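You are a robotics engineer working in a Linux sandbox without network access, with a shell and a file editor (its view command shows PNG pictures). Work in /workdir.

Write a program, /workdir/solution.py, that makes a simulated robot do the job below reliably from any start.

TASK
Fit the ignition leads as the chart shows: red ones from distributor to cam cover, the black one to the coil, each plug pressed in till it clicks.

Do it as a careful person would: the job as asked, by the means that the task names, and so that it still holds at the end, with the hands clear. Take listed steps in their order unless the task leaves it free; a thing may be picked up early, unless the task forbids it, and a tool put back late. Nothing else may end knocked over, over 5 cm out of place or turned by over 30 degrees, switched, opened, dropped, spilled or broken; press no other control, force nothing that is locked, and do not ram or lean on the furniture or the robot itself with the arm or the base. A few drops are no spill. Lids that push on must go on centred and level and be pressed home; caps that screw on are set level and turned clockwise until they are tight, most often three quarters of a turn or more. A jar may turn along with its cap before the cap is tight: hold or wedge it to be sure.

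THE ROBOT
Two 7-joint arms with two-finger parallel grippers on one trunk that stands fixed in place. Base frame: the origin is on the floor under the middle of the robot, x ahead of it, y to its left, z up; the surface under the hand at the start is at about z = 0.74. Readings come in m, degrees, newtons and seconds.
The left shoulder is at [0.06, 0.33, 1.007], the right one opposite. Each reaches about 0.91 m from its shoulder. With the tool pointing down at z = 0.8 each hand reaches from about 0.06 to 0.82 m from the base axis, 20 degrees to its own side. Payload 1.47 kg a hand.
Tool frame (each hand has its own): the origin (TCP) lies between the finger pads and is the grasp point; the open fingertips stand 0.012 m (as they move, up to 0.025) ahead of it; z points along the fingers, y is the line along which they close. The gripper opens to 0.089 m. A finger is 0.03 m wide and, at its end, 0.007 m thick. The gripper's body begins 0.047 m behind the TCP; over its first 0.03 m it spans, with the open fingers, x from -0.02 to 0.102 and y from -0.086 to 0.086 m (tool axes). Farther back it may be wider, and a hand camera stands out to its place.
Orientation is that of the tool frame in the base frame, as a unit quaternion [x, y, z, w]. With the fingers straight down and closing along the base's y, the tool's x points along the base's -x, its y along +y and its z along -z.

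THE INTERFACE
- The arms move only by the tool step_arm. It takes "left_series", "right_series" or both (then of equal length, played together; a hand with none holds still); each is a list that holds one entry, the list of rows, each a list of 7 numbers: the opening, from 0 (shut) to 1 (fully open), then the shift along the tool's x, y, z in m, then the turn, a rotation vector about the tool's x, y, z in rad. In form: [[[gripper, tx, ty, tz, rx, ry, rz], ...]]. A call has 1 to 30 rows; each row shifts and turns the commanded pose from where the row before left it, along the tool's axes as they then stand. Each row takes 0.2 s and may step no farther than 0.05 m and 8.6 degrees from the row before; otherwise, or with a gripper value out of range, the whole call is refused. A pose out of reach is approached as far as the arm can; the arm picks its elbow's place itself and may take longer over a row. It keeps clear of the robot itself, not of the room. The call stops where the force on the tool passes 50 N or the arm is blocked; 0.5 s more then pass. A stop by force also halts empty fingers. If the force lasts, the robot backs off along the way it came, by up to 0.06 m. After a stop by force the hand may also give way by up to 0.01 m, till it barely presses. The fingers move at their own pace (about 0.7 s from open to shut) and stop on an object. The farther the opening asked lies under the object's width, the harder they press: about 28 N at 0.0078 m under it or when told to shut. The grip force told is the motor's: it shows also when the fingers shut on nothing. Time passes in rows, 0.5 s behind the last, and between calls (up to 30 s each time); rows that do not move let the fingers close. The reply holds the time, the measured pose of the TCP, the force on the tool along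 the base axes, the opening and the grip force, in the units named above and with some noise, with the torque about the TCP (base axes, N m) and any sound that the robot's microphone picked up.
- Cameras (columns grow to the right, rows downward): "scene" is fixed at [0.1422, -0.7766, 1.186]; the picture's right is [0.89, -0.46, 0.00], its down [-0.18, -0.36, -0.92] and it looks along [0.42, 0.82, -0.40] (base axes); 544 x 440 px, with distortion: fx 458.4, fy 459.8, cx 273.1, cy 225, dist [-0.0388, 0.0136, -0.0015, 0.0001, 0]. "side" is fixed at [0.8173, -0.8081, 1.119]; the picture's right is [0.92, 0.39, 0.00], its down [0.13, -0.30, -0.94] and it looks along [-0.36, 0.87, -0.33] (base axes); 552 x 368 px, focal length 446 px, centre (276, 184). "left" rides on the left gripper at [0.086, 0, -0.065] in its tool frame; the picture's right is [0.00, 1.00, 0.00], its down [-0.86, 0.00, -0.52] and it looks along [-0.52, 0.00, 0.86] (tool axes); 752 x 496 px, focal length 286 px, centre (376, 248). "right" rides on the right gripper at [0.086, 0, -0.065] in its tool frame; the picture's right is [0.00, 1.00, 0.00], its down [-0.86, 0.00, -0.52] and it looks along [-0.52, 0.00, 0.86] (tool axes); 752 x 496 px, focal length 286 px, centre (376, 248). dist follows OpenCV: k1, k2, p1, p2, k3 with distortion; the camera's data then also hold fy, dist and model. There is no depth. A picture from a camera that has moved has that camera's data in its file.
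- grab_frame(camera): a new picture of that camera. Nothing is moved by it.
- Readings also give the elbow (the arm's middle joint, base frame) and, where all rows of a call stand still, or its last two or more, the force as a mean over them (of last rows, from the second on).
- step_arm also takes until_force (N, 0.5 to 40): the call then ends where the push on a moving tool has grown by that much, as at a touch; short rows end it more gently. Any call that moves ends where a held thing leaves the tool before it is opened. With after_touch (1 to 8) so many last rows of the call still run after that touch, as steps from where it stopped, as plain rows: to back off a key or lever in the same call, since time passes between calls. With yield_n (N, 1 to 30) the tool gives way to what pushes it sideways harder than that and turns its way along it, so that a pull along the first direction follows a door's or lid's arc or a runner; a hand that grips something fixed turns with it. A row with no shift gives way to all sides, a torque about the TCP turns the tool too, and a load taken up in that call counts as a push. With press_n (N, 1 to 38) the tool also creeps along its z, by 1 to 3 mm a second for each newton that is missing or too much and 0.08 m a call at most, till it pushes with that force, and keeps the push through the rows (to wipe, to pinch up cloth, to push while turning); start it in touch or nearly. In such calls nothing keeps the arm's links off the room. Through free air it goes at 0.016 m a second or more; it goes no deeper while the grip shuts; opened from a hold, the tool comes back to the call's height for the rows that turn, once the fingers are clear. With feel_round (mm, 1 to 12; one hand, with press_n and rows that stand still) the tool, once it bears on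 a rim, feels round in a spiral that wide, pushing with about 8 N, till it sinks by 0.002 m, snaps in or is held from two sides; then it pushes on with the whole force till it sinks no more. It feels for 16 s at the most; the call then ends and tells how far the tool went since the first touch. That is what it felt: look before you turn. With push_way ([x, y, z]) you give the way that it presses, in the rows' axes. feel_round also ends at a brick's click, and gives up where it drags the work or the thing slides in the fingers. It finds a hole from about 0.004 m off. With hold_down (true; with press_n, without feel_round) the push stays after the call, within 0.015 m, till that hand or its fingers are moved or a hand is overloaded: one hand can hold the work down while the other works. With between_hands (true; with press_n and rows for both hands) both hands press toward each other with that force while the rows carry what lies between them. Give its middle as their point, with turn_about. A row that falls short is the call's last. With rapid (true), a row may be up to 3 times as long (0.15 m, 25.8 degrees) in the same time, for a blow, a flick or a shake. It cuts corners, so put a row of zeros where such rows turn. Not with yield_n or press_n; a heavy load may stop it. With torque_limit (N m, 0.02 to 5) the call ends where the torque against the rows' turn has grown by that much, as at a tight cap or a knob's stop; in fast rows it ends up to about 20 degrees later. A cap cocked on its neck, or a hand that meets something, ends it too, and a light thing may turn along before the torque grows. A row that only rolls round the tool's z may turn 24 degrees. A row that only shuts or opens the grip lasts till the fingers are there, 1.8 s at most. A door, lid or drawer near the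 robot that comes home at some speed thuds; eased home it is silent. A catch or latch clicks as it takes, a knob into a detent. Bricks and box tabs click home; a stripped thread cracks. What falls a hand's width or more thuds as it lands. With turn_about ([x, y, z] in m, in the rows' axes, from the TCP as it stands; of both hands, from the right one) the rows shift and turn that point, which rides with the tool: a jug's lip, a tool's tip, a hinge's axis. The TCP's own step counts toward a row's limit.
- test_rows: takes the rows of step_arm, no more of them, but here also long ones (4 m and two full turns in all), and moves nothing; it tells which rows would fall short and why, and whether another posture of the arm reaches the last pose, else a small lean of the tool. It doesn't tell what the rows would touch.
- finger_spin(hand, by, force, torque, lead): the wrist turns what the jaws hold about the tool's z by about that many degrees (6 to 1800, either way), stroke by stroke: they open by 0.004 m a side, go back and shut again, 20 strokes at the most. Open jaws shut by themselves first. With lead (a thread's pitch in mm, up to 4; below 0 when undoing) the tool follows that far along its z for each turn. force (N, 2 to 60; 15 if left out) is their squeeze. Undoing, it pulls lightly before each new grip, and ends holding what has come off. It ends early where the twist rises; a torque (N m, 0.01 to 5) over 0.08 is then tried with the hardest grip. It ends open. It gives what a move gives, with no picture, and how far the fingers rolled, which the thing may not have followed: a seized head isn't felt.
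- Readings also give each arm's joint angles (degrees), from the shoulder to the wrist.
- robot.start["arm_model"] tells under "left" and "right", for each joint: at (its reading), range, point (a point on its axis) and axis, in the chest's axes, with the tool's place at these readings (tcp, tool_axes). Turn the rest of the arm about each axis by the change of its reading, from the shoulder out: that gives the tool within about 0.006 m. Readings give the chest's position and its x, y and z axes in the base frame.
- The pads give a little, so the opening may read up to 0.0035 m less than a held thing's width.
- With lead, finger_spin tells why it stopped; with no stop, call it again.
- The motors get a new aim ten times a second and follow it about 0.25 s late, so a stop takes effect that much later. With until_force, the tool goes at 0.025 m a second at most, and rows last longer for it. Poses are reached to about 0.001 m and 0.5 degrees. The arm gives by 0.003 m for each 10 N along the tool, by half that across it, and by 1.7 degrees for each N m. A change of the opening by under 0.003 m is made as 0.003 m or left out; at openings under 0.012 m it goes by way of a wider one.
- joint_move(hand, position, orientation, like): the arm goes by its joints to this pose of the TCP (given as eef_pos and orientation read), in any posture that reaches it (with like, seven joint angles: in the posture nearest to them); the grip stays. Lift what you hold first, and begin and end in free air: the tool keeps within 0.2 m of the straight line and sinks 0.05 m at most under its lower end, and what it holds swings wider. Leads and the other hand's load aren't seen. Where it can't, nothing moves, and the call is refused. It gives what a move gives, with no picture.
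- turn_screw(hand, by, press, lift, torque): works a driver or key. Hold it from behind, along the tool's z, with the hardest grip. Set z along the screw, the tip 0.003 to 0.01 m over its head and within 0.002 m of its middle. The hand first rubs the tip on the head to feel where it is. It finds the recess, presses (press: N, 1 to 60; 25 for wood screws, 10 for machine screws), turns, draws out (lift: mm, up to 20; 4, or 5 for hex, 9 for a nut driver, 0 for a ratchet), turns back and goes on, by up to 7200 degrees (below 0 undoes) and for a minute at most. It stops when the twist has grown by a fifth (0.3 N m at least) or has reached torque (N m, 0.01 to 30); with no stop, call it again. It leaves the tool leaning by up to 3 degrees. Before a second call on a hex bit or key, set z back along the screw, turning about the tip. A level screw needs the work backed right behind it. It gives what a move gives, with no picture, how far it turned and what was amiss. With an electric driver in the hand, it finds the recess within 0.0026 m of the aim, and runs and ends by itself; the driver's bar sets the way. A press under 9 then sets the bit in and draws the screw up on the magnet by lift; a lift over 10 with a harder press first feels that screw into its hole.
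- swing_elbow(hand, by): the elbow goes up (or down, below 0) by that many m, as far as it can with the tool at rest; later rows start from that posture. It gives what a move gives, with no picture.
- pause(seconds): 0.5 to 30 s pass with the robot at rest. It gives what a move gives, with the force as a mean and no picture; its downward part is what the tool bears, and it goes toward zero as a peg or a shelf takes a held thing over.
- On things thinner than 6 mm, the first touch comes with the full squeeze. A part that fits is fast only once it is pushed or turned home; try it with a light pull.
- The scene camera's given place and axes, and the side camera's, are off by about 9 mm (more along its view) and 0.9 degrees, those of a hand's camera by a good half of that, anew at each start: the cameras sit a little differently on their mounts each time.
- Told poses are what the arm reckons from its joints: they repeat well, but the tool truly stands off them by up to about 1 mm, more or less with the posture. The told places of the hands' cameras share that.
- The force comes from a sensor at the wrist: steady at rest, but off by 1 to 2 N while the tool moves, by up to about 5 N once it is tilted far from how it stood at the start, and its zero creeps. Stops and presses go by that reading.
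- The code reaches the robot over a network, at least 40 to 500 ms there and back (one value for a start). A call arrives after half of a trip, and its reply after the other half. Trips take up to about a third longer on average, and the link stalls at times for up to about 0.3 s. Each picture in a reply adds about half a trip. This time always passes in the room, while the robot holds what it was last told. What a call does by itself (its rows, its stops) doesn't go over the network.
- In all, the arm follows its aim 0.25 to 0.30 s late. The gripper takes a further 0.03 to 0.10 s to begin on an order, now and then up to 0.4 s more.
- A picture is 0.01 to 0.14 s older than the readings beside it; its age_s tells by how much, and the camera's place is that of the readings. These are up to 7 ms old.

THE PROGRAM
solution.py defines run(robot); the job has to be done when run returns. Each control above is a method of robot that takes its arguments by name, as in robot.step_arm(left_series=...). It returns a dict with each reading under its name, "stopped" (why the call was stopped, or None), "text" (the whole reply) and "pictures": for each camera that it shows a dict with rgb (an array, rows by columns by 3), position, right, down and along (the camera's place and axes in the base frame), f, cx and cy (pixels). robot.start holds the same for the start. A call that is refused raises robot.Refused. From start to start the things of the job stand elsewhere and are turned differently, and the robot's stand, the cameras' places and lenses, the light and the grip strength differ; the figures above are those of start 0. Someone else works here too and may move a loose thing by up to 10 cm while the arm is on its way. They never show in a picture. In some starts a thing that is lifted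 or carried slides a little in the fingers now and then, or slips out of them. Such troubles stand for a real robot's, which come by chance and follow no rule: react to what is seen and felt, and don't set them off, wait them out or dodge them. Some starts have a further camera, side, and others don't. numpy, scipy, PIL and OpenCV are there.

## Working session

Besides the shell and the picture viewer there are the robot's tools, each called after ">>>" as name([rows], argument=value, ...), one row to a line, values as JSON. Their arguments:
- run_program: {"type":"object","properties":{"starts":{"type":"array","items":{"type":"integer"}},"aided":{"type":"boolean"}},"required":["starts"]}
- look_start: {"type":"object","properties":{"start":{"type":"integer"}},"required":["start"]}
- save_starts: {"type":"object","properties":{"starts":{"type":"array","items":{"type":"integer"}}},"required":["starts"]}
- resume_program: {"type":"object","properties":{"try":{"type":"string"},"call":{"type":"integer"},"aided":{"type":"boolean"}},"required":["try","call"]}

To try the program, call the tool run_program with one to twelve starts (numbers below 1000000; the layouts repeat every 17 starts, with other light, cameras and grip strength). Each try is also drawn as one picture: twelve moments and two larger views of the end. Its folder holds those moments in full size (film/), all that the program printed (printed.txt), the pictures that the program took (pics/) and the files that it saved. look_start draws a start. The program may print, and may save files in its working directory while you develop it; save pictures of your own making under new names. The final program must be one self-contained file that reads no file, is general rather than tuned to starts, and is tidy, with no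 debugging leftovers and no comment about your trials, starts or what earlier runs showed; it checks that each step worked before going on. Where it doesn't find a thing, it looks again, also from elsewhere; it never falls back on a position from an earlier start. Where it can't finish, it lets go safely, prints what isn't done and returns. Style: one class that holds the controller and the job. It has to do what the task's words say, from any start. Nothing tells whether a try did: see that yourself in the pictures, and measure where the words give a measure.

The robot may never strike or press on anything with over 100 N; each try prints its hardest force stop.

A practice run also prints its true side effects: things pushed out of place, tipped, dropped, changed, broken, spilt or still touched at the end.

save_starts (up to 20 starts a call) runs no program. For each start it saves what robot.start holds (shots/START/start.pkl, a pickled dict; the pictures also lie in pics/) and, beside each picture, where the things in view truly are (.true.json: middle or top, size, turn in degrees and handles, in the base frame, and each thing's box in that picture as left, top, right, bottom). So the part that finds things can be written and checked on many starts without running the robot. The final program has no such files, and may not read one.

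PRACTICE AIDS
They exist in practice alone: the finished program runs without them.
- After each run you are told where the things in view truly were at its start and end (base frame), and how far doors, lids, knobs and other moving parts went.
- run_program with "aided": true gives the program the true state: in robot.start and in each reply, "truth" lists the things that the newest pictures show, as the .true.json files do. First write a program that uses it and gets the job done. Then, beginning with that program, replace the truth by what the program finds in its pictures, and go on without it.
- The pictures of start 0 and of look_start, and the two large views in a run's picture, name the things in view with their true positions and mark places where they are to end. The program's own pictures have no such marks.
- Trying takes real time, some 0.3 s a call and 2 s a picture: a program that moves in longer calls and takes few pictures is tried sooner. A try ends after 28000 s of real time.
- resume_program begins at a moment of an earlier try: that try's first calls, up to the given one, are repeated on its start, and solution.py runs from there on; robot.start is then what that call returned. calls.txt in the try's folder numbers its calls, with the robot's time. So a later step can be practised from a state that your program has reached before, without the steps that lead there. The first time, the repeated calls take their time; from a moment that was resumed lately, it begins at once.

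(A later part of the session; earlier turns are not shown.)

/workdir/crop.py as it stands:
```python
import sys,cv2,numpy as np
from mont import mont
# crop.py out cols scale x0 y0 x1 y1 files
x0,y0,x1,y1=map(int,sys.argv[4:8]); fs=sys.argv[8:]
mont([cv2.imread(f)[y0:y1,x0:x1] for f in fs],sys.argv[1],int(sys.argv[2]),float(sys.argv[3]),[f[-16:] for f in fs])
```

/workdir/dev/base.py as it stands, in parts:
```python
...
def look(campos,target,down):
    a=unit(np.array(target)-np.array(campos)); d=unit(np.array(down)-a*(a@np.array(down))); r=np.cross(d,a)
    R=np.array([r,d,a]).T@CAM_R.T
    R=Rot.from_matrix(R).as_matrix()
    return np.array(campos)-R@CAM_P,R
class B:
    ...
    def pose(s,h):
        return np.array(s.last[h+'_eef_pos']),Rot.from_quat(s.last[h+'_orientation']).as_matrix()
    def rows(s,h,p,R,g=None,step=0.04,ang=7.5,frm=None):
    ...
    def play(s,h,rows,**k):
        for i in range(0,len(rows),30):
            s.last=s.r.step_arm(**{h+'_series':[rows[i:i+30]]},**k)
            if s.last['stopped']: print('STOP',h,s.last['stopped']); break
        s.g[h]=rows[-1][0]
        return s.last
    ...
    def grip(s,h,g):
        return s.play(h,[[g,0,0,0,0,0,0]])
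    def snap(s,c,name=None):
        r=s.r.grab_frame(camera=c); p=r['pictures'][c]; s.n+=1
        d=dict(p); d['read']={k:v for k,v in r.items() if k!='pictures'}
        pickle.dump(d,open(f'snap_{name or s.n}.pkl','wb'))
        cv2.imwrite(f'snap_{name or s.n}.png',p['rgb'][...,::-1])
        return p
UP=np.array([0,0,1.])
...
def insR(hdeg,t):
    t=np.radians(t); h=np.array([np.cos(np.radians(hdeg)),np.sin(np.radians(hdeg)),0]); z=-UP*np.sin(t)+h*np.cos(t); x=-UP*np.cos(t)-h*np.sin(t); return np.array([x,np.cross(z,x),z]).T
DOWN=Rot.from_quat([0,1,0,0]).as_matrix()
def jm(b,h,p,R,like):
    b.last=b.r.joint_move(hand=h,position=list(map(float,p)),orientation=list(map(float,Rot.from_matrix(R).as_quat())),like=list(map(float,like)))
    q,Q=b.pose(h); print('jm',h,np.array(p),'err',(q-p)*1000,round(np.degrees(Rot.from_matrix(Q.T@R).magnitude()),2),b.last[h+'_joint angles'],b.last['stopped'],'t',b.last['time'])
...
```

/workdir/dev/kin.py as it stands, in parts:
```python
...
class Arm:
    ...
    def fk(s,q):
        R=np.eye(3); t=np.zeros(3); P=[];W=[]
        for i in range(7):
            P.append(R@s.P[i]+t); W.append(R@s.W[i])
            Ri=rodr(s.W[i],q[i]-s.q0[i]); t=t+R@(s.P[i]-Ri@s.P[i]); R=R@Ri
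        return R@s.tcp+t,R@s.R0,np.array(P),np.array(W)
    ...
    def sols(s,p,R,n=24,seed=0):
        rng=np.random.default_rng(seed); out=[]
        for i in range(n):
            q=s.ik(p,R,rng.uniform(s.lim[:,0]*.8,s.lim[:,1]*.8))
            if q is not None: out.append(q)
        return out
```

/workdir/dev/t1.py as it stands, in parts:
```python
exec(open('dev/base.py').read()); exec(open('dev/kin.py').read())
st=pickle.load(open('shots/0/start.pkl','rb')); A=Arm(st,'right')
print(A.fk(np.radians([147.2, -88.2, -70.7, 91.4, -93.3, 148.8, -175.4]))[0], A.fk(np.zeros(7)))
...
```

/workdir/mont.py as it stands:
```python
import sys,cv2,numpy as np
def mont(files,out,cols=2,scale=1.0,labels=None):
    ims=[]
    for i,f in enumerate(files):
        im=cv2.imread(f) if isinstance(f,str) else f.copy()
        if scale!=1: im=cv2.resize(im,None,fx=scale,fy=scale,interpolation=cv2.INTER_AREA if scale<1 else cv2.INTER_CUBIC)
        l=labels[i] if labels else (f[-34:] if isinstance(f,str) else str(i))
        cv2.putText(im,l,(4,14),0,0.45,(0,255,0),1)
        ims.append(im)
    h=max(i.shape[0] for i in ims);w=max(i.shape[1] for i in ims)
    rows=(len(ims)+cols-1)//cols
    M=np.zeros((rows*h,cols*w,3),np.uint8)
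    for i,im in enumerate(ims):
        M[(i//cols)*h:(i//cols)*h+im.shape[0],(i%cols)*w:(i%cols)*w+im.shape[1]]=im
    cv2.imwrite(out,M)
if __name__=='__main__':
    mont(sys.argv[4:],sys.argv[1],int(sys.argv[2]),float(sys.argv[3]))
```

```bash
cd /workdir; cat > dev/e4.py <<'E'
def best(A,p,R,side):
    S=A.sols(np.array(p),R,30)
    def cost(q):
        e=A.fk(q)[2][3]; return -3*e[2]+3*max(0,side*e[1]-0.36)+0.1*(abs(q[0])+abs(q[2])+abs(q[4]))
    return np.degrees(min(S,key=cost))
def run(robot):
    b=B(robot); A={h:Arm(robot.start,h) for h in('left','right')}
    def go(h,p,R): jm(b,h,p,R,best(A[h],p,R,1 if h=='left' else -1))
    def yaw(d): return Rot.from_euler('z',d,degrees=True).as_matrix()
    go('right',*look([0.45,-0.7,1.25],[0.5,-0.75,0.74],[1,0,0])); b.snap('right','table')
    go('right',*look([0.55,-0.35,1.2],[0.3,0.3,1.0],[0,0,1])); b.snap('right','wall1')
    go('right',*look([0.6,-0.2,1.05],[0.0,0.0,0.95],[0,0,1])); b.snap('right','trunk1')
    go('right',*look([0.55,-0.15,1.15],[0.0,0.0,0.95],[0,0,1])); b.snap('right','trunk2')
    go('right',[0.45,-0.35,1.1],DOWN)
    b.grip('left',0.33)
    go('left',[0.45,0.15,1.0],DOWN)
    go('right',*look([0.45,-0.22,1.08],[0.45,0.15,1.08],[0,0,1])); b.snap('right','side')
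    go('left',[0.45,0.15,1.0],yaw(90)@DOWN); b.snap('right','front')
    b.grip('left',0.18); b.snap('right','front16')
    b.grip('left',0.0); b.snap('right','front0')
    b.grip('left',0.5); b.snap('right','front45')
    b.grip('left',0.33); go('left',[0.45,0.15,1.0],yaw(45)@DOWN); b.snap('right','diag')
E
cat dev/base.py dev/kin.py dev/e4.py > solution.py
```

```text
(no output)
```

>>> run_program(starts=[0])

```text
start 0: the program crashed; ended at 0 s after 0 calls; force stops 0; side effects: none; picture: runs/007_start0/film.png
truly, at the start (base frame, m): red ignition lead middle [0.649, -0.08, 0.755]; red plug middle [0.743, 0.207, 0.749], turned 164.0 degrees; red plug middle [0.575, -0.374, 0.748], turned -12.0 degrees; red ignition lead middle [0.547, 0.122, 0.744]; red plug middle [0.521, 0.424, 0.748], turned -2.0 degrees; red plug middle [0.572, -0.18, 0.748], turned 2.0 degrees; red ignition lead middle [0.532, 0.038, 0.744]; red plug middle [0.5, 0.339, 0.748], turned -141.0 degrees; red plug middle [0.562, -0.263, 0.748], turned -2.0 degrees; red ignition lead middle [0.634, 0.027, 0.744]; red plug middle [0.641, 0.329, 0.748], turned 175.0 degrees; red plug middle [0.632, -0.277, 0.748], turned 0.0 degrees; black ignition lead middle [0.705, -0.1, 0.744]; black plug middle [0.688, 0.072, 0.748], turned -174.0 degrees; black plug middle [0.724, -0.272, 0.748], turned 4.0 degrees
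truly, at the end (base frame, m): red ignition lead middle [0.649, -0.08, 0.755]; red plug middle [0.743, 0.207, 0.749], turned 164.0 degrees; red plug middle [0.575, -0.374, 0.748], turned -12.0 degrees; red ignition lead middle [0.547, 0.122, 0.744]; red plug middle [0.521, 0.424, 0.748], turned -2.0 degrees; red plug middle [0.572, -0.18, 0.748], turned 2.0 degrees; red ignition lead middle [0.532, 0.038, 0.744]; red plug middle [0.5, 0.339, 0.748], turned -141.0 degrees; red plug middle [0.562, -0.263, 0.748], turned -2.0 degrees; red ignition lead middle [0.634, 0.027, 0.744]; red plug middle [0.641, 0.329, 0.748], turned 175.0 degrees; red plug middle [0.632, -0.277, 0.748], turned 0.0 degrees; black ignition lead middle [0.705, -0.1, 0.744]; black plug middle [0.688, 0.072, 0.748], turned -174.0 degrees; black plug middle [0.724, -0.272, 0.748], turned 4.0 degrees
Traceback (most recent call last):
  File "solution.py", line 98, in run
    go('right',*look([0.45,-0.7,1.25],[0.5,-0.75,0.74],[1,0,0])); b.snap('right','table')
    ~~^^^^^^^^^^^^^^^^^^^^^^^^^^^^^^^^^^^^^^^^^^^^^^^^^^^^^^^^^^
  File "solution.py", line 96, in go
    def go(h,p,R): jm(b,h,p,R,best(A[h],p,R,1 if h=='left' else -1))
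                              ~~~~^^^^^^^^^^^^^^^^^^^^^^^^^^^^^^^^^
  File "solution.py", line 93, in best
    return np.degrees(min(S,key=cost))
                      ~~~^^^^^^^^^^^^
ValueError: min() iterable argument is empty
```

```bash
cd /workdir; python3 - <<'E'
s=open('dev/e4.py').read()
s=s.replace("look([0.45,-0.7,1.25],[0.5,-0.75,0.74],[1,0,0])","look([0.36,-0.65,1.2],[0.55,-0.7,0.74],[1,0,0])")
s=s.replace("look([0.6,-0.2,1.05],[0.0,0.0,0.95],[0,0,1])","look([0.55,-0.2,1.05],[0.0,0.0,0.85],[0,0,1])").replace("look([0.55,-0.15,1.15],[0.0,0.0,0.95],[0,0,1])","look([0.5,-0.05,1.1],[0.0,0.0,0.8],[0,0,1])")
open('dev/e4.py','w').write(s)
exec(open('dev/base.py').read()); exec(open('dev/kin.py').read()); exec(s)
st=pickle.load(open('shots/0/start.pkl','rb')); A=Arm(st,'right')
import re
for m in re.findall(r"go\('right',\*(look\(.*?\))\); b.snap",s):
    try: print(m,best(A,*eval(m),-1).round())
    except Exception as e: print(m,'none')
E
cat dev/base.py dev/kin.py dev/e4.py > solution.py
```

```text
look([0.36,-0.65,1.2],[0.55,-0.7,0.74],[1,0,0]) [ 25.  24. -81.  81.  13.  94. 127.]
look([0.55,-0.35,1.2],[0.3,0.3,1.0],[0,0,1]) [  4.  14. -19.  67.  45. 120.  69.]
look([0.55,-0.2,1.05],[0.0,0.0,0.85],[0,0,1]) [ 12.  17.  -1.  84.  21. 114.  33.]
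look([0.5,-0.05,1.1],[0.0,0.0,0.8],[0,0,1]) [ 14.  12.  20.  84.  14. 106.  41.]
look([0.45,-0.22,1.08],[0.45,0.15,1.08],[0,0,1]) [ -2. -16.   3. 125.  61.  80.  74.]
```

>>> run_program(starts=[0])

```text
start 0: the program ran to its end; ended at 37 s after 24 calls; force stops 0; side effects: none; picture: runs/008_start0/film.png
truly, at the start (base frame, m): red ignition lead middle [0.649, -0.08, 0.755]; red plug middle [0.743, 0.207, 0.749], turned 164.0 degrees; red plug middle [0.575, -0.374, 0.748], turned -12.0 degrees; red ignition lead middle [0.547, 0.122, 0.744]; red plug middle [0.521, 0.424, 0.748], turned -2.0 degrees; red plug middle [0.572, -0.18, 0.748], turned 2.0 degrees; red ignition lead middle [0.532, 0.038, 0.744]; red plug middle [0.5, 0.339, 0.748], turned -141.0 degrees; red plug middle [0.562, -0.263, 0.748], turned -2.0 degrees; red ignition lead middle [0.634, 0.027, 0.744]; red plug middle [0.641, 0.329, 0.748], turned 175.0 degrees; red plug middle [0.632, -0.277, 0.748], turned 0.0 degrees; black ignition lead middle [0.705, -0.1, 0.744]; black plug middle [0.688, 0.072, 0.748], turned -174.0 degrees; black plug middle [0.724, -0.272, 0.748], turned 4.0 degrees
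truly, at the end (base frame, m): red ignition lead middle [0.649, -0.08, 0.755]; red plug middle [0.743, 0.207, 0.749], turned 164.0 degrees; red plug middle [0.575, -0.374, 0.748], turned -12.0 degrees; red ignition lead middle [0.547, 0.122, 0.744]; red plug middle [0.521, 0.424, 0.748], turned -2.0 degrees; red plug middle [0.572, -0.18, 0.748], turned 2.0 degrees; red ignition lead middle [0.532, 0.038, 0.744]; red plug middle [0.5, 0.339, 0.748], turned -141.0 degrees; red plug middle [0.562, -0.263, 0.748], turned -2.0 degrees; red ignition lead middle [0.634, 0.027, 0.744]; red plug middle [0.641, 0.329, 0.748], turned 175.0 degrees; red plug middle [0.632, -0.277, 0.748], turned 0.0 degrees; black ignition lead middle [0.705, -0.1, 0.744]; black plug middle [0.688, 0.072, 0.748], turned -174.0 degrees; black plug middle [0.724, -0.272, 0.748], turned 4.0 degrees
jm right [ 0.4352 -0.6583  1.1232] err [0.1929 0.0457 0.0805] 0.14 [25.2, 24.2, -80.5, 81.3, 13.2, 94.3, 126.9] None t 6.3
jm right [ 0.5115 -0.2499  1.2111] err [-0.1062  0.1161  0.3353] 0.23 [3.6, 14.3, -19.3, 67.1, 45.0, 120.5, 69.0] None t 9.2
jm right [ 0.4488 -0.1632  1.0557] err [-0.3328  0.5119  0.07  ] 0.29 [13.0, 17.1, -2.7, 83.3, 21.4, 114.3, 32.9] None t 11.5
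jm right [ 0.394  -0.0394  1.0833] err [0.1674 0.2033 0.022 ] 0.25 [14.4, 12.1, 19.4, 84.0, 14.2, 106.1, 41.4] None t 14.2
jm right [ 0.45 -0.35  1.1 ] err [ 0.6  0.  -0.3] 0.28 [-69.7, -30.1, 49.7, 110.9, 22.6, 89.8, 155.5] None t 18.9
jm left [0.45 0.15 1.  ] err [ 0.5 -0.4 -0.7] 0.11 [51.6, -9.6, -25.2, 120.9, -4.4, 67.9, -151.6] None t 21.9
jm right [ 0.45   -0.12    1.1202] err [0.1    0.7887 0.5664] 0.32 [-1.9, -16.2, 3.1, 124.9, 61.2, 80.0, 74.2] None t 24.7
jm left [0.45 0.15 1.  ] err [0. 0. 0.] 0.14 [22.2, -8.8, 2.5, 121.0, 0.2, 67.7, -65.5] None t 27.9
jm left [0.45 0.15 1.  ] err [ 0.  -0.3 -0.3] 0.27 [34.6, -9.0, -9.1, 121.2, -1.7, 67.5, -108.7] None t 36.7
```

```bash
cd /workdir; R=$(ls -d runs/* | tail -1); python3 mont.py v/s1.png 2 1 $R/snap_{table,wall1,trunk1,trunk2,side,front,front45,diag}.png
```

```text
(no output)
```

View /workdir/v/s1.png

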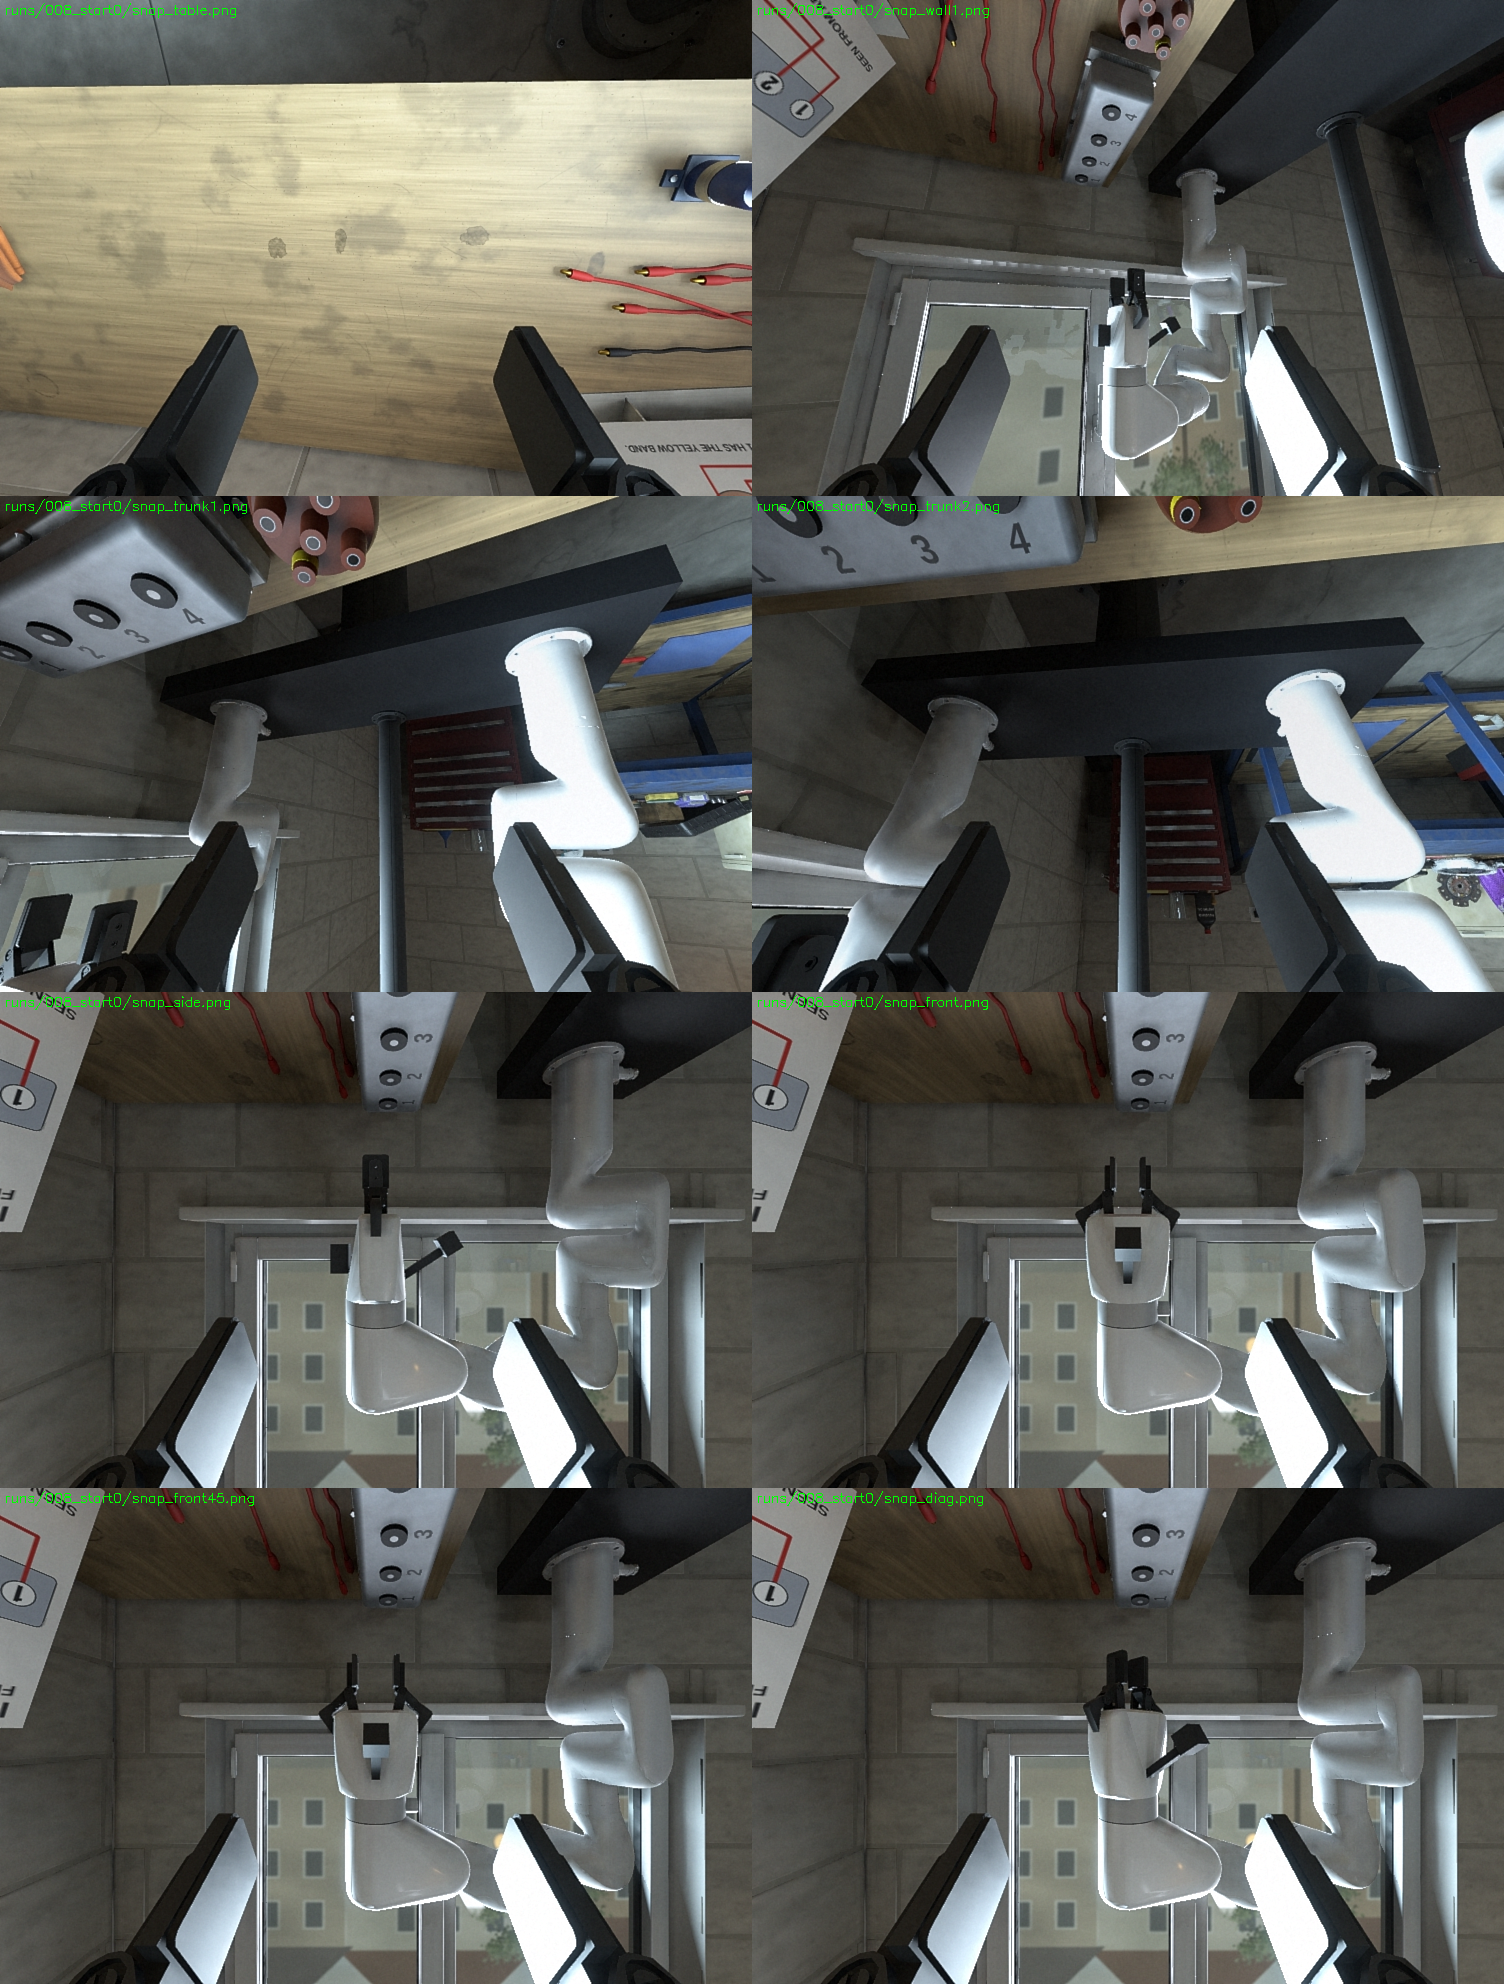

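```bash
cd /workdir; R=runs/008_start0; python3 - <<'E'
import pickle,cv2,numpy as np
from mont import mont
R='runs/008_start0'
ims=[]
for n in ['side','front','front16','front45']:
    im=cv2.imread(f'{R}/snap_{n}.png'); im=(255*(im/255.)**0.6).astype(np.uint8)
    s=0.37/286.3*1000
    # rectified, 2.5 px per mm, TCP at (200,100)
    u,v=np.meshgrid(np.arange(460),np.arange(800))
    mu=376+(u-200)/2.5/s; mv=248-80/s+(v-100)/2.5/s
    o=cv2.remap(im,mu.astype('f4'),mv.astype('f4'),cv2.INTER_CUBIC)
    for k in range(0,460,50): cv2.line(o,(k,0),(k,800),(0,120,0) if k!=200 else (0,255,255),1)
    for k in range(0,800,50): cv2.line(o,(0,k),(460,k),(0,120,0) if k!=100 else (0,255,255),1); cv2.putText(o,str((k-100)*2//5),(2,k-2),0,.4,(0,255,255))
    ims.append(o)
mont(ims,'v/s1.png',4)
def ray(n,u):
    p=pickle.load(open(f'{R}/snap_{n}.pkl','rb')); d=p['along']+p['right']*(u[0]-p['cx'])/p['f']+p['down']*(u[1]-p['cy'])/p['f']; return p['position'],d/np.linalg.norm(d)
def tri(*rs):
    A=sum(np.eye(3)-np.outer(d,d) for c,d in rs); b=sum((np.eye(3)-np.outer(d,d))@c for c,d in rs); return np.linalg.solve(A,b).round(3)
print('sill far end',tri(ray('wall1',(101,241)),ray('side',(179,217))))
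print('sill near end',tri(ray('wall1',(535,284)),ray('side',(745,224))))
for n,u in [('side',(497,106)),('trunk2',(112,184)),('trunk2',(671,147)),('trunk2',(380,249)),('table',(20,270)),('table',(376,440)),('table',(376,83)),('side',(145,60)),('side',(350,108))]:
    c,d=ray(n,u); print(n,u,(c+d*(0.74-c[2])/d[2]).round(3))
E
```

```text
sill far end [0.912 0.457 1.006]
sill near end [-0.464  0.492  1.025]
side (497, 106) [0.157 0.467 0.74 ]
trunk2 (112, 184) [0.169 0.458 0.74 ]
trunk2 (671, 147) [ 0.155 -0.472  0.74 ]
trunk2 (380, 249) [-0.107  0.002  0.74 ]
table (20, 270) [ 0.638 -1.465  0.74 ]
table (376, 440) [ 1.054 -0.699  0.74 ]
table (376, 83) [ 0.299 -0.701  0.74 ]
side (145, 60) [0.864 0.296 0.74 ]
side (350, 108) [0.511 0.475 0.74 ]
```

View /workdir/v/s1.png

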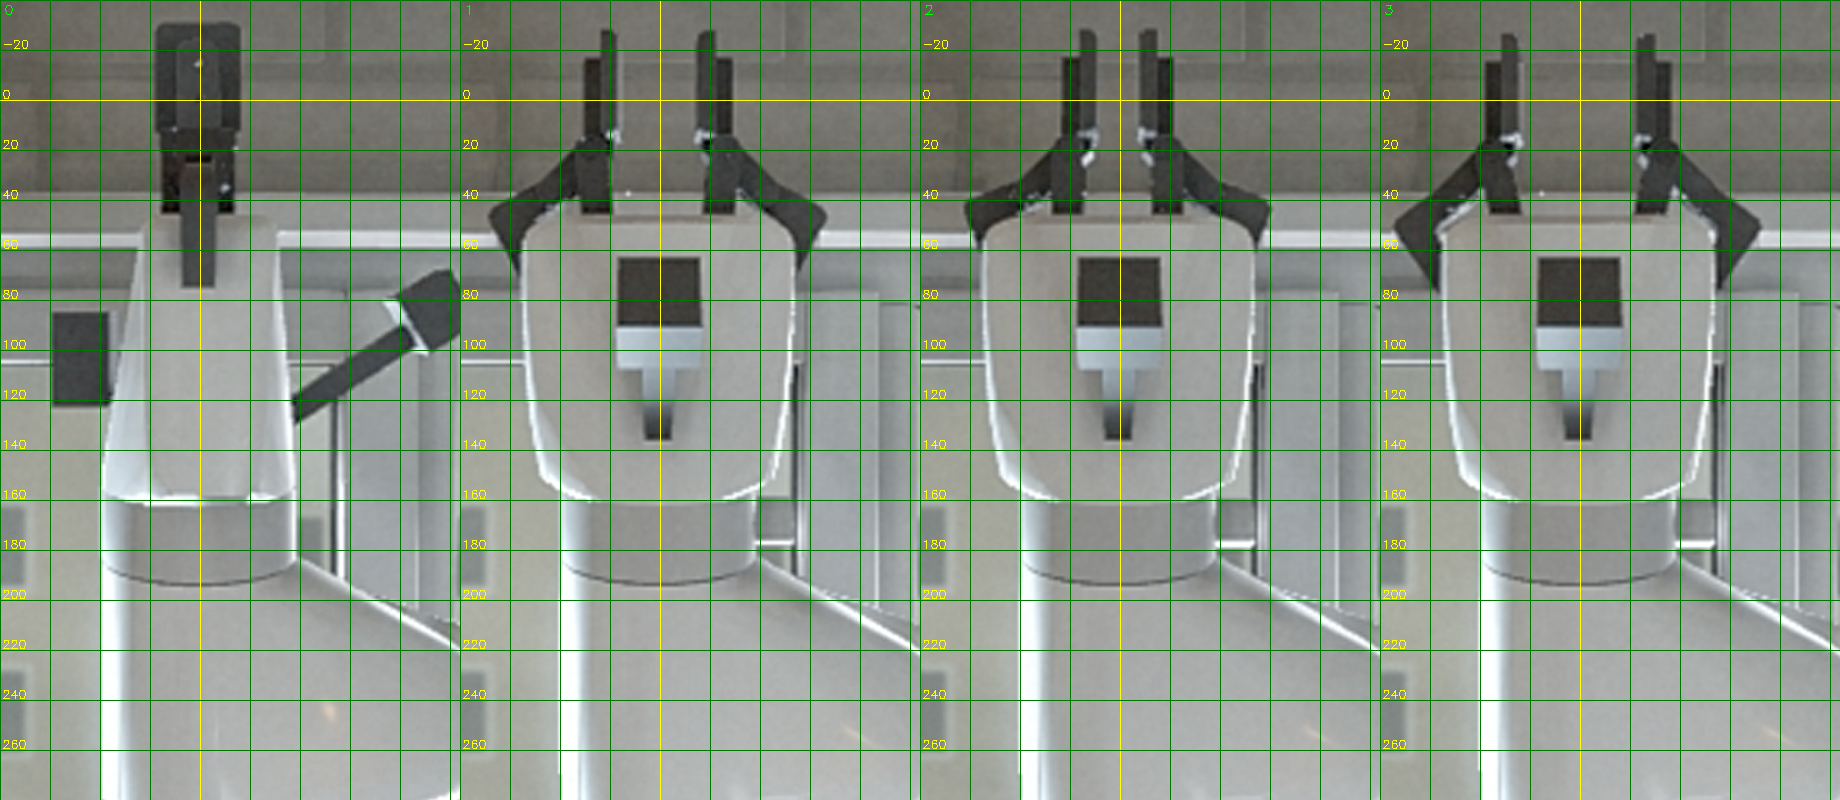

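```bash
cd /workdir; cat > dev/e5.py <<'E'
def run(robot):
    b=B(robot); b.g['right']=0
    R=insR(90,55); S=np.array([0.4420,-0.0820,0.841]); off=np.array([0,0.0185,-0.044])
    sys.stdout.write=sys.stdout.write
    def mv(p,**k): b.play('right',b.rows('right',p,R,step=k.pop('step',0.02)),**k)
    mv(S-off+UP*0.05)
    def log(i):
        l=b.last; print(i,((b.pose('right')[0]+off-S)*1000).round(1),l['right_force'],[x for x in l['text'].split('\n') if not x.startswith(('left','right_','chest','time','right joints','stopped in'))])
    for o in [(1.5,0),(2.5,0),(3.5,0),(-1.5,0),(-2.5,0),(0,1.5),(0,2.5),(0,-1.5),(0,-2.5)]:
        o=np.r_[o,0]/1000
        mv(S-off+o+UP*0.006); mv(S-off+o+UP*0.003)
        mv(S-off+o-UP*0.012,step=0.001,until_force=6); log(o*1000)
        mv(b.pose('right')[0]+UP*0.012)
    for o in [(3.5,0),(0,-4)]:
        o=np.r_[o,0]/1000
        mv(S-off+o+UP*0.006); mv(S-off+o+UP*0.002); t=b.last['time']
        b.play('right',[[0,0,0,0,0,0,0]]*3,press_n=10,feel_round=5,push_way=list(R.T@-UP)); log(o*1000); print(b.last['time']-t)
        mv(b.pose('right')[0]+UP*0.016); log('up')
    b.snap('right')
    mv(S-off+UP*0.002); t=b.last['time']
    b.play('right',[[0,0,0,0,0,0,0]]*12,press_n=25,yield_n=2,push_way=list(R.T@-UP)); log('press'); print(b.last['time']-t)
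E
cat dev/base.py dev/e5.py > solution.py
```

```text
(no output)
```

>>> resume_program(try="004_start0", call=15)

```text
start 0: the program ran to its end; ended at 119 s after 48 calls; force stops 0; side effects: ht red b is still touched; picture: runs/009_start0/film.png
truly, at the start (base frame, m): red ignition lead middle [0.649, -0.08, 0.755]; red plug middle [0.743, 0.207, 0.749], turned 164.0 degrees; red plug middle [0.575, -0.374, 0.748], turned -12.0 degrees; red ignition lead middle [0.547, 0.122, 0.744]; red plug middle [0.521, 0.424, 0.748], turned -2.0 degrees; red plug middle [0.572, -0.18, 0.748], turned 2.0 degrees; red ignition lead middle [0.532, 0.038, 0.744]; red plug middle [0.5, 0.339, 0.748], turned -141.0 degrees; red plug middle [0.562, -0.263, 0.748], turned -2.0 degrees; red ignition lead middle [0.634, 0.027, 0.744]; red plug middle [0.641, 0.329, 0.748], turned 175.0 degrees; red plug middle [0.632, -0.277, 0.748], turned 0.0 degrees; black ignition lead middle [0.705, -0.1, 0.744]; black plug middle [0.688, 0.072, 0.748], turned -174.0 degrees; black plug middle [0.724, -0.272, 0.748], turned 4.0 degrees
truly, at the end (base frame, m): red ignition lead middle [0.545, 0.128, 0.832]; red plug middle [0.779, 0.252, 0.748], turned 108.0 degrees; red plug middle [0.437, -0.069, 0.862], turned -11.0 degrees; red ignition lead middle [0.547, 0.122, 0.744]; red plug middle [0.521, 0.424, 0.748], turned -2.0 degrees; red plug middle [0.572, -0.18, 0.748], turned 2.0 degrees; red ignition lead middle [0.532, 0.038, 0.744]; red plug middle [0.5, 0.339, 0.748], turned -141.0 degrees; red plug middle [0.562, -0.263, 0.748], turned -2.0 degrees; red ignition lead middle [0.634, 0.027, 0.744]; red plug middle [0.641, 0.329, 0.748],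 turned 163.0 degrees; red plug middle [0.632, -0.277, 0.748], turned -1.0 degrees; black ignition lead middle [0.693, -0.103, 0.748]; black plug middle [0.67, 0.068, 0.749], turned 6.0 degrees; black plug middle [0.706, -0.276, 0.749], turned -173.0 degrees; ignition chart middle [0.873, -0.074, 0.904], turned -79.0 degrees
sked; the commanded pose now lies on the row's line, as far along as the tool got
[1.5 0.  0. ] [ 2.   0.2 -3.7] [-0.1, -0.2, 0.9] []
STOP right stopped in row 9 (right hand): the force on the tool changed by as much as was asked; the commanded pose now lies on the row's line, as far along as the tool got
[2.5 0.  0. ] [ 2.6 -0.6 -2.6] [0.1, -0.3, 1.0] []
STOP right stopped in row 11 (right hand): the force on the tool changed by as much as was asked; the commanded pose now lies on the row's line, as far along as the tool got
[3.5 0.  0. ] [ 3.2  0.2 -2.9] [-0.1, -0.3, 1.0] []
STOP right stopped in row 14 (right hand): the force on the tool changed by as much as was asked; the commanded pose now lies on the row's line, as far along as the tool got
[-1.5  0.   0. ] [-0.3 -0.1 -7.2] [1.3, 0.2, 0.4] []
STOP right stopped in row 15 (right hand): the force on the tool changed by as much as was asked; the commanded pose now lies on the row's line, as far along as the tool got
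[-2.5  0.   0. ] [-1.  -0.3 -7.2] [2.8, 1.1, -0.4] []
STOP right stopped in row 14 (right hand): the force on the tool changed by as much as was asked; the commanded pose now lies on the row's line, as far along as the tool got
[0.  1.5 0. ] [-0.2  0.9 -6.4] [0.5, -0.1, 0.4] []
STOP right stopped in row 11 (right hand): the force on the tool changed by as much as was asked; the commanded pose now lies on the row's line, as far along as the tool got
[0.  2.5 0. ] [ 0.2  2.3 -4.1] [0.4, -1.4, 0.1] []
STOP right stopped in row 12 (right hand): the force on the tool changed by as much as was asked; the commanded pose now lies on the row's line, as far along as the tool got
[ 0.  -1.5  0. ] [ 0.1 -0.4 -4.6] [0.6, 1.6, 0.0] []
STOP right stopped in row 15 (right hand): the force on the tool changed by as much as was asked; the commanded pose now lies on the row's line, as far along as the tool got
[ 0.  -2.5  0. ] [-0.1 -1.5 -8.9] [2.0, 0.7, -3.8] []
STOP right stopped in row 3 (right hand): it sank and bears again, or is held from two sides; the commanded pose is now the measured one
[3.5 0.  0. ] [  0.   -3.4 -11.5] [0.7, 0.0, 0.1] ['the right tool went since the first touch: [-0.0031, -0.0033, -0.0085]']
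7.799999999999997
up [-0.8 -3.7  3.8] [0.5, -0.3, -0.3] []
[ 0. -4.  0.] [ -1.8  -1.9 -13. ] [11.8, -6.5, 5.2] ['the right tool went since the first touch: [-0.0025, 0.0016, -0.0055]']
18.0
up [-5.4 -1.1 -9.4] [17.0, -2.3, -17.0] []
press [-4.7 12.9 -7.9] [1.7, 4.5, 20.3] []
3.200000000000003
```

```bash
cd /workdir; R=$(ls -d runs/* | tail -1); grep -v STOP $R/printed.txt | cut -c1-420
```

```text
[1.5 0.  0. ] [ 2.   0.2 -3.7] [-0.1, -0.2, 0.9] []
[2.5 0.  0. ] [ 2.6 -0.6 -2.6] [0.1, -0.3, 1.0] []
[3.5 0.  0. ] [ 3.2  0.2 -2.9] [-0.1, -0.3, 1.0] []
[-1.5  0.   0. ] [-0.3 -0.1 -7.2] [1.3, 0.2, 0.4] []
[-2.5  0.   0. ] [-1.  -0.3 -7.2] [2.8, 1.1, -0.4] []
[0.  1.5 0. ] [-0.2  0.9 -6.4] [0.5, -0.1, 0.4] []
[0.  2.5 0. ] [ 0.2  2.3 -4.1] [0.4, -1.4, 0.1] []
[ 0.  -1.5  0. ] [ 0.1 -0.4 -4.6] [0.6, 1.6, 0.0] []
[ 0.  -2.5  0. ] [-0.1 -1.5 -8.9] [2.0, 0.7, -3.8] []
[3.5 0.  0. ] [  0.   -3.4 -11.5] [0.7, 0.0, 0.1] ['the right tool went since the first touch: [-0.0031, -0.0033, -0.0085]']
7.799999999999997
up [-0.8 -3.7  3.8] [0.5, -0.3, -0.3] []
[ 0. -4.  0.] [ -1.8  -1.9 -13. ] [11.8, -6.5, 5.2] ['the right tool went since the first touch: [-0.0025, 0.0016, -0.0055]']
18.0
up [-5.4 -1.1 -9.4] [17.0, -2.3, -17.0] []
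press [-4.7 12.9 -7.9] [1.7, 4.5, 20.3] []
3.200000000000003
```

```bash
cd /workdir; python3 crop.py v/s1.png 2 2 250 150 500 450 runs/005_start0/snap_1.png runs/009_start0/snap_1.png
```

```text
(no output)
```

View /workdir/v/s1.png

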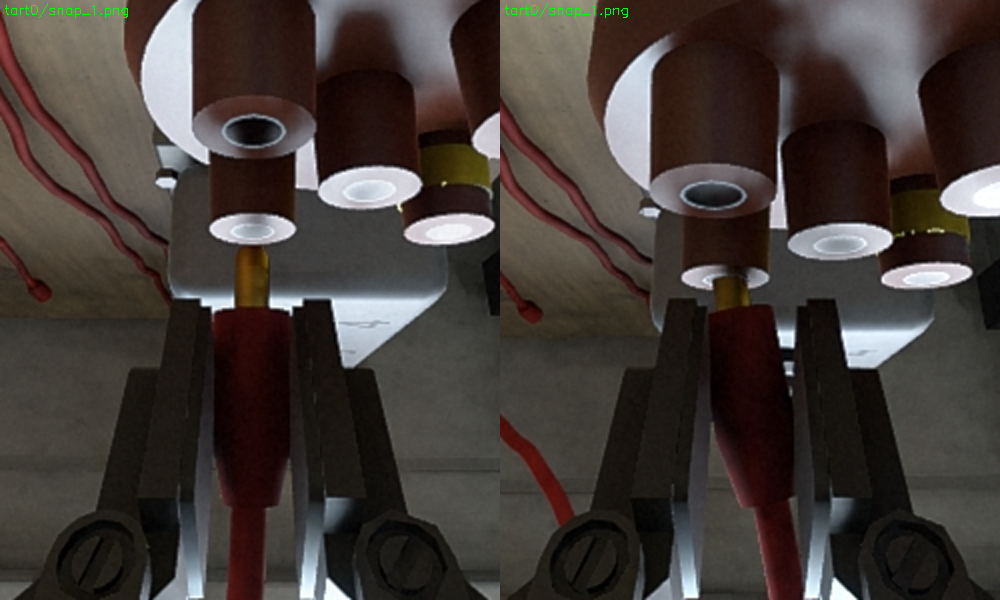

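```bash
cd /workdir; cat > dev/t2.py <<'E'
exec(open('dev/base.py').read())
from scipy import ndimage as ndi
import json
class View:
    def __init__(s,p):
        s.rgb=p['rgb']; s.c=np.array(p['position']); s.R=np.array([p['right'],p['down'],p['along']]).T; s.f=p['f']; s.m=np.array([p['cx'],p['cy']])
    def proj(s,X):
        q=(np.asarray(X)-s.c)@s.R; return s.m+s.f*q[...,:2]/np.maximum(q[...,2:],1e-3)
    def sample(s,X,img=None):
        u=s.proj(X).astype('f4'); return cv2.remap((s.rgb if img is None else img).astype('f4'),u[...,0],u[...,1],cv2.INTER_LINEAR,borderValue=0)
def grid(x0,x1,y0,y1,z,r):
    x,y=np.meshgrid(np.arange(x0,x1,r),np.arange(y0,y1,r),indexing='ij'); return np.stack([x,y,np.full_like(x,z)],-1)
def roundness(img,res,rad=0.0082):
    n=int(rad/res); yy,xx=np.mgrid[-n:n+1,-n:n+1]*res; r=np.hypot(xx,yy); m=(r<=rad)
    knots=np.array([0,3.2,4.0,4.8,5.6,6.4])*1e-3
    Bs=[np.ones_like(r),xx,yy]+[np.interp(r,knots,np.eye(6)[k]) for k in range(1,6)]
    Q=np.linalg.qr(np.array([b[m] for b in Bs]).T)[0]
    c=[]
    for q in Q.T:
        k=np.zeros_like(r); k[m]=q; c.append((cv2.filter2D(img,-1,k)**2).sum(-1))
    tot=cv2.filter2D((img**2).sum(-1),-1,m.astype('f4'))-c[0]-c[1]-c[2]
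    return sum(c[3:])/(tot+m.sum()*3*3.0**2)
if __name__=='__main__':
  from mont import mont
  out=[]
  for s in range(17):
    st=pickle.load(open(f'shots/{s}/start.pkl','rb'))
    for h in('right','left'):
        v=View(st['pictures'][h]); G=grid(0.25,0.56,-0.35,0.42,0.84,0.0008)
        im=v.sample(G).astype('f8'); sc=roundness(im,0.0008)
        pk=np.argwhere((sc==ndi.maximum_filter(sc,13))&(sc>0.3))
        o=im[...,::-1].astype(np.uint8).copy()
        for i,j in pk: cv2.circle(o,(j,i),14,(0,255,0),1); cv2.putText(o,f'{sc[i,j]*100:.0f}',(j+10,i-10),0,.45,(0,255,255))
        out.append(o)
  mont(out[:12],'v/s1.png',2,.85); mont(out[12:24],'v/s2.png',2,.85)
E
PYTHONPATH=. python3 dev/t2.py
```

```text
Traceback (most recent call last):
  File "/workdir/dev/t2.py", line 1, in <module>
    exec(open('dev/base.py').read())
    ~~~~^^^^^^^^^^^^^^^^^^^^^^^^^^^^
  File "<string>", line 1, in <module>
ModuleNotFoundError: No module named 'cv2'
```

View /workdir/v/s1.png

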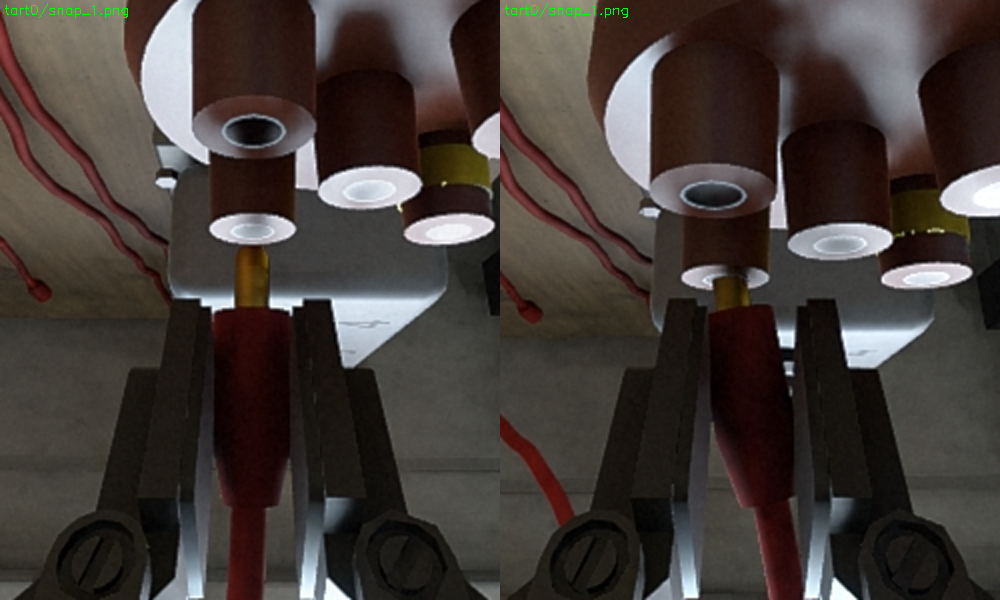

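```bash
cd /workdir; cp mont.py dev/; python3 dev/t2.py
```

```text
(no output)
```

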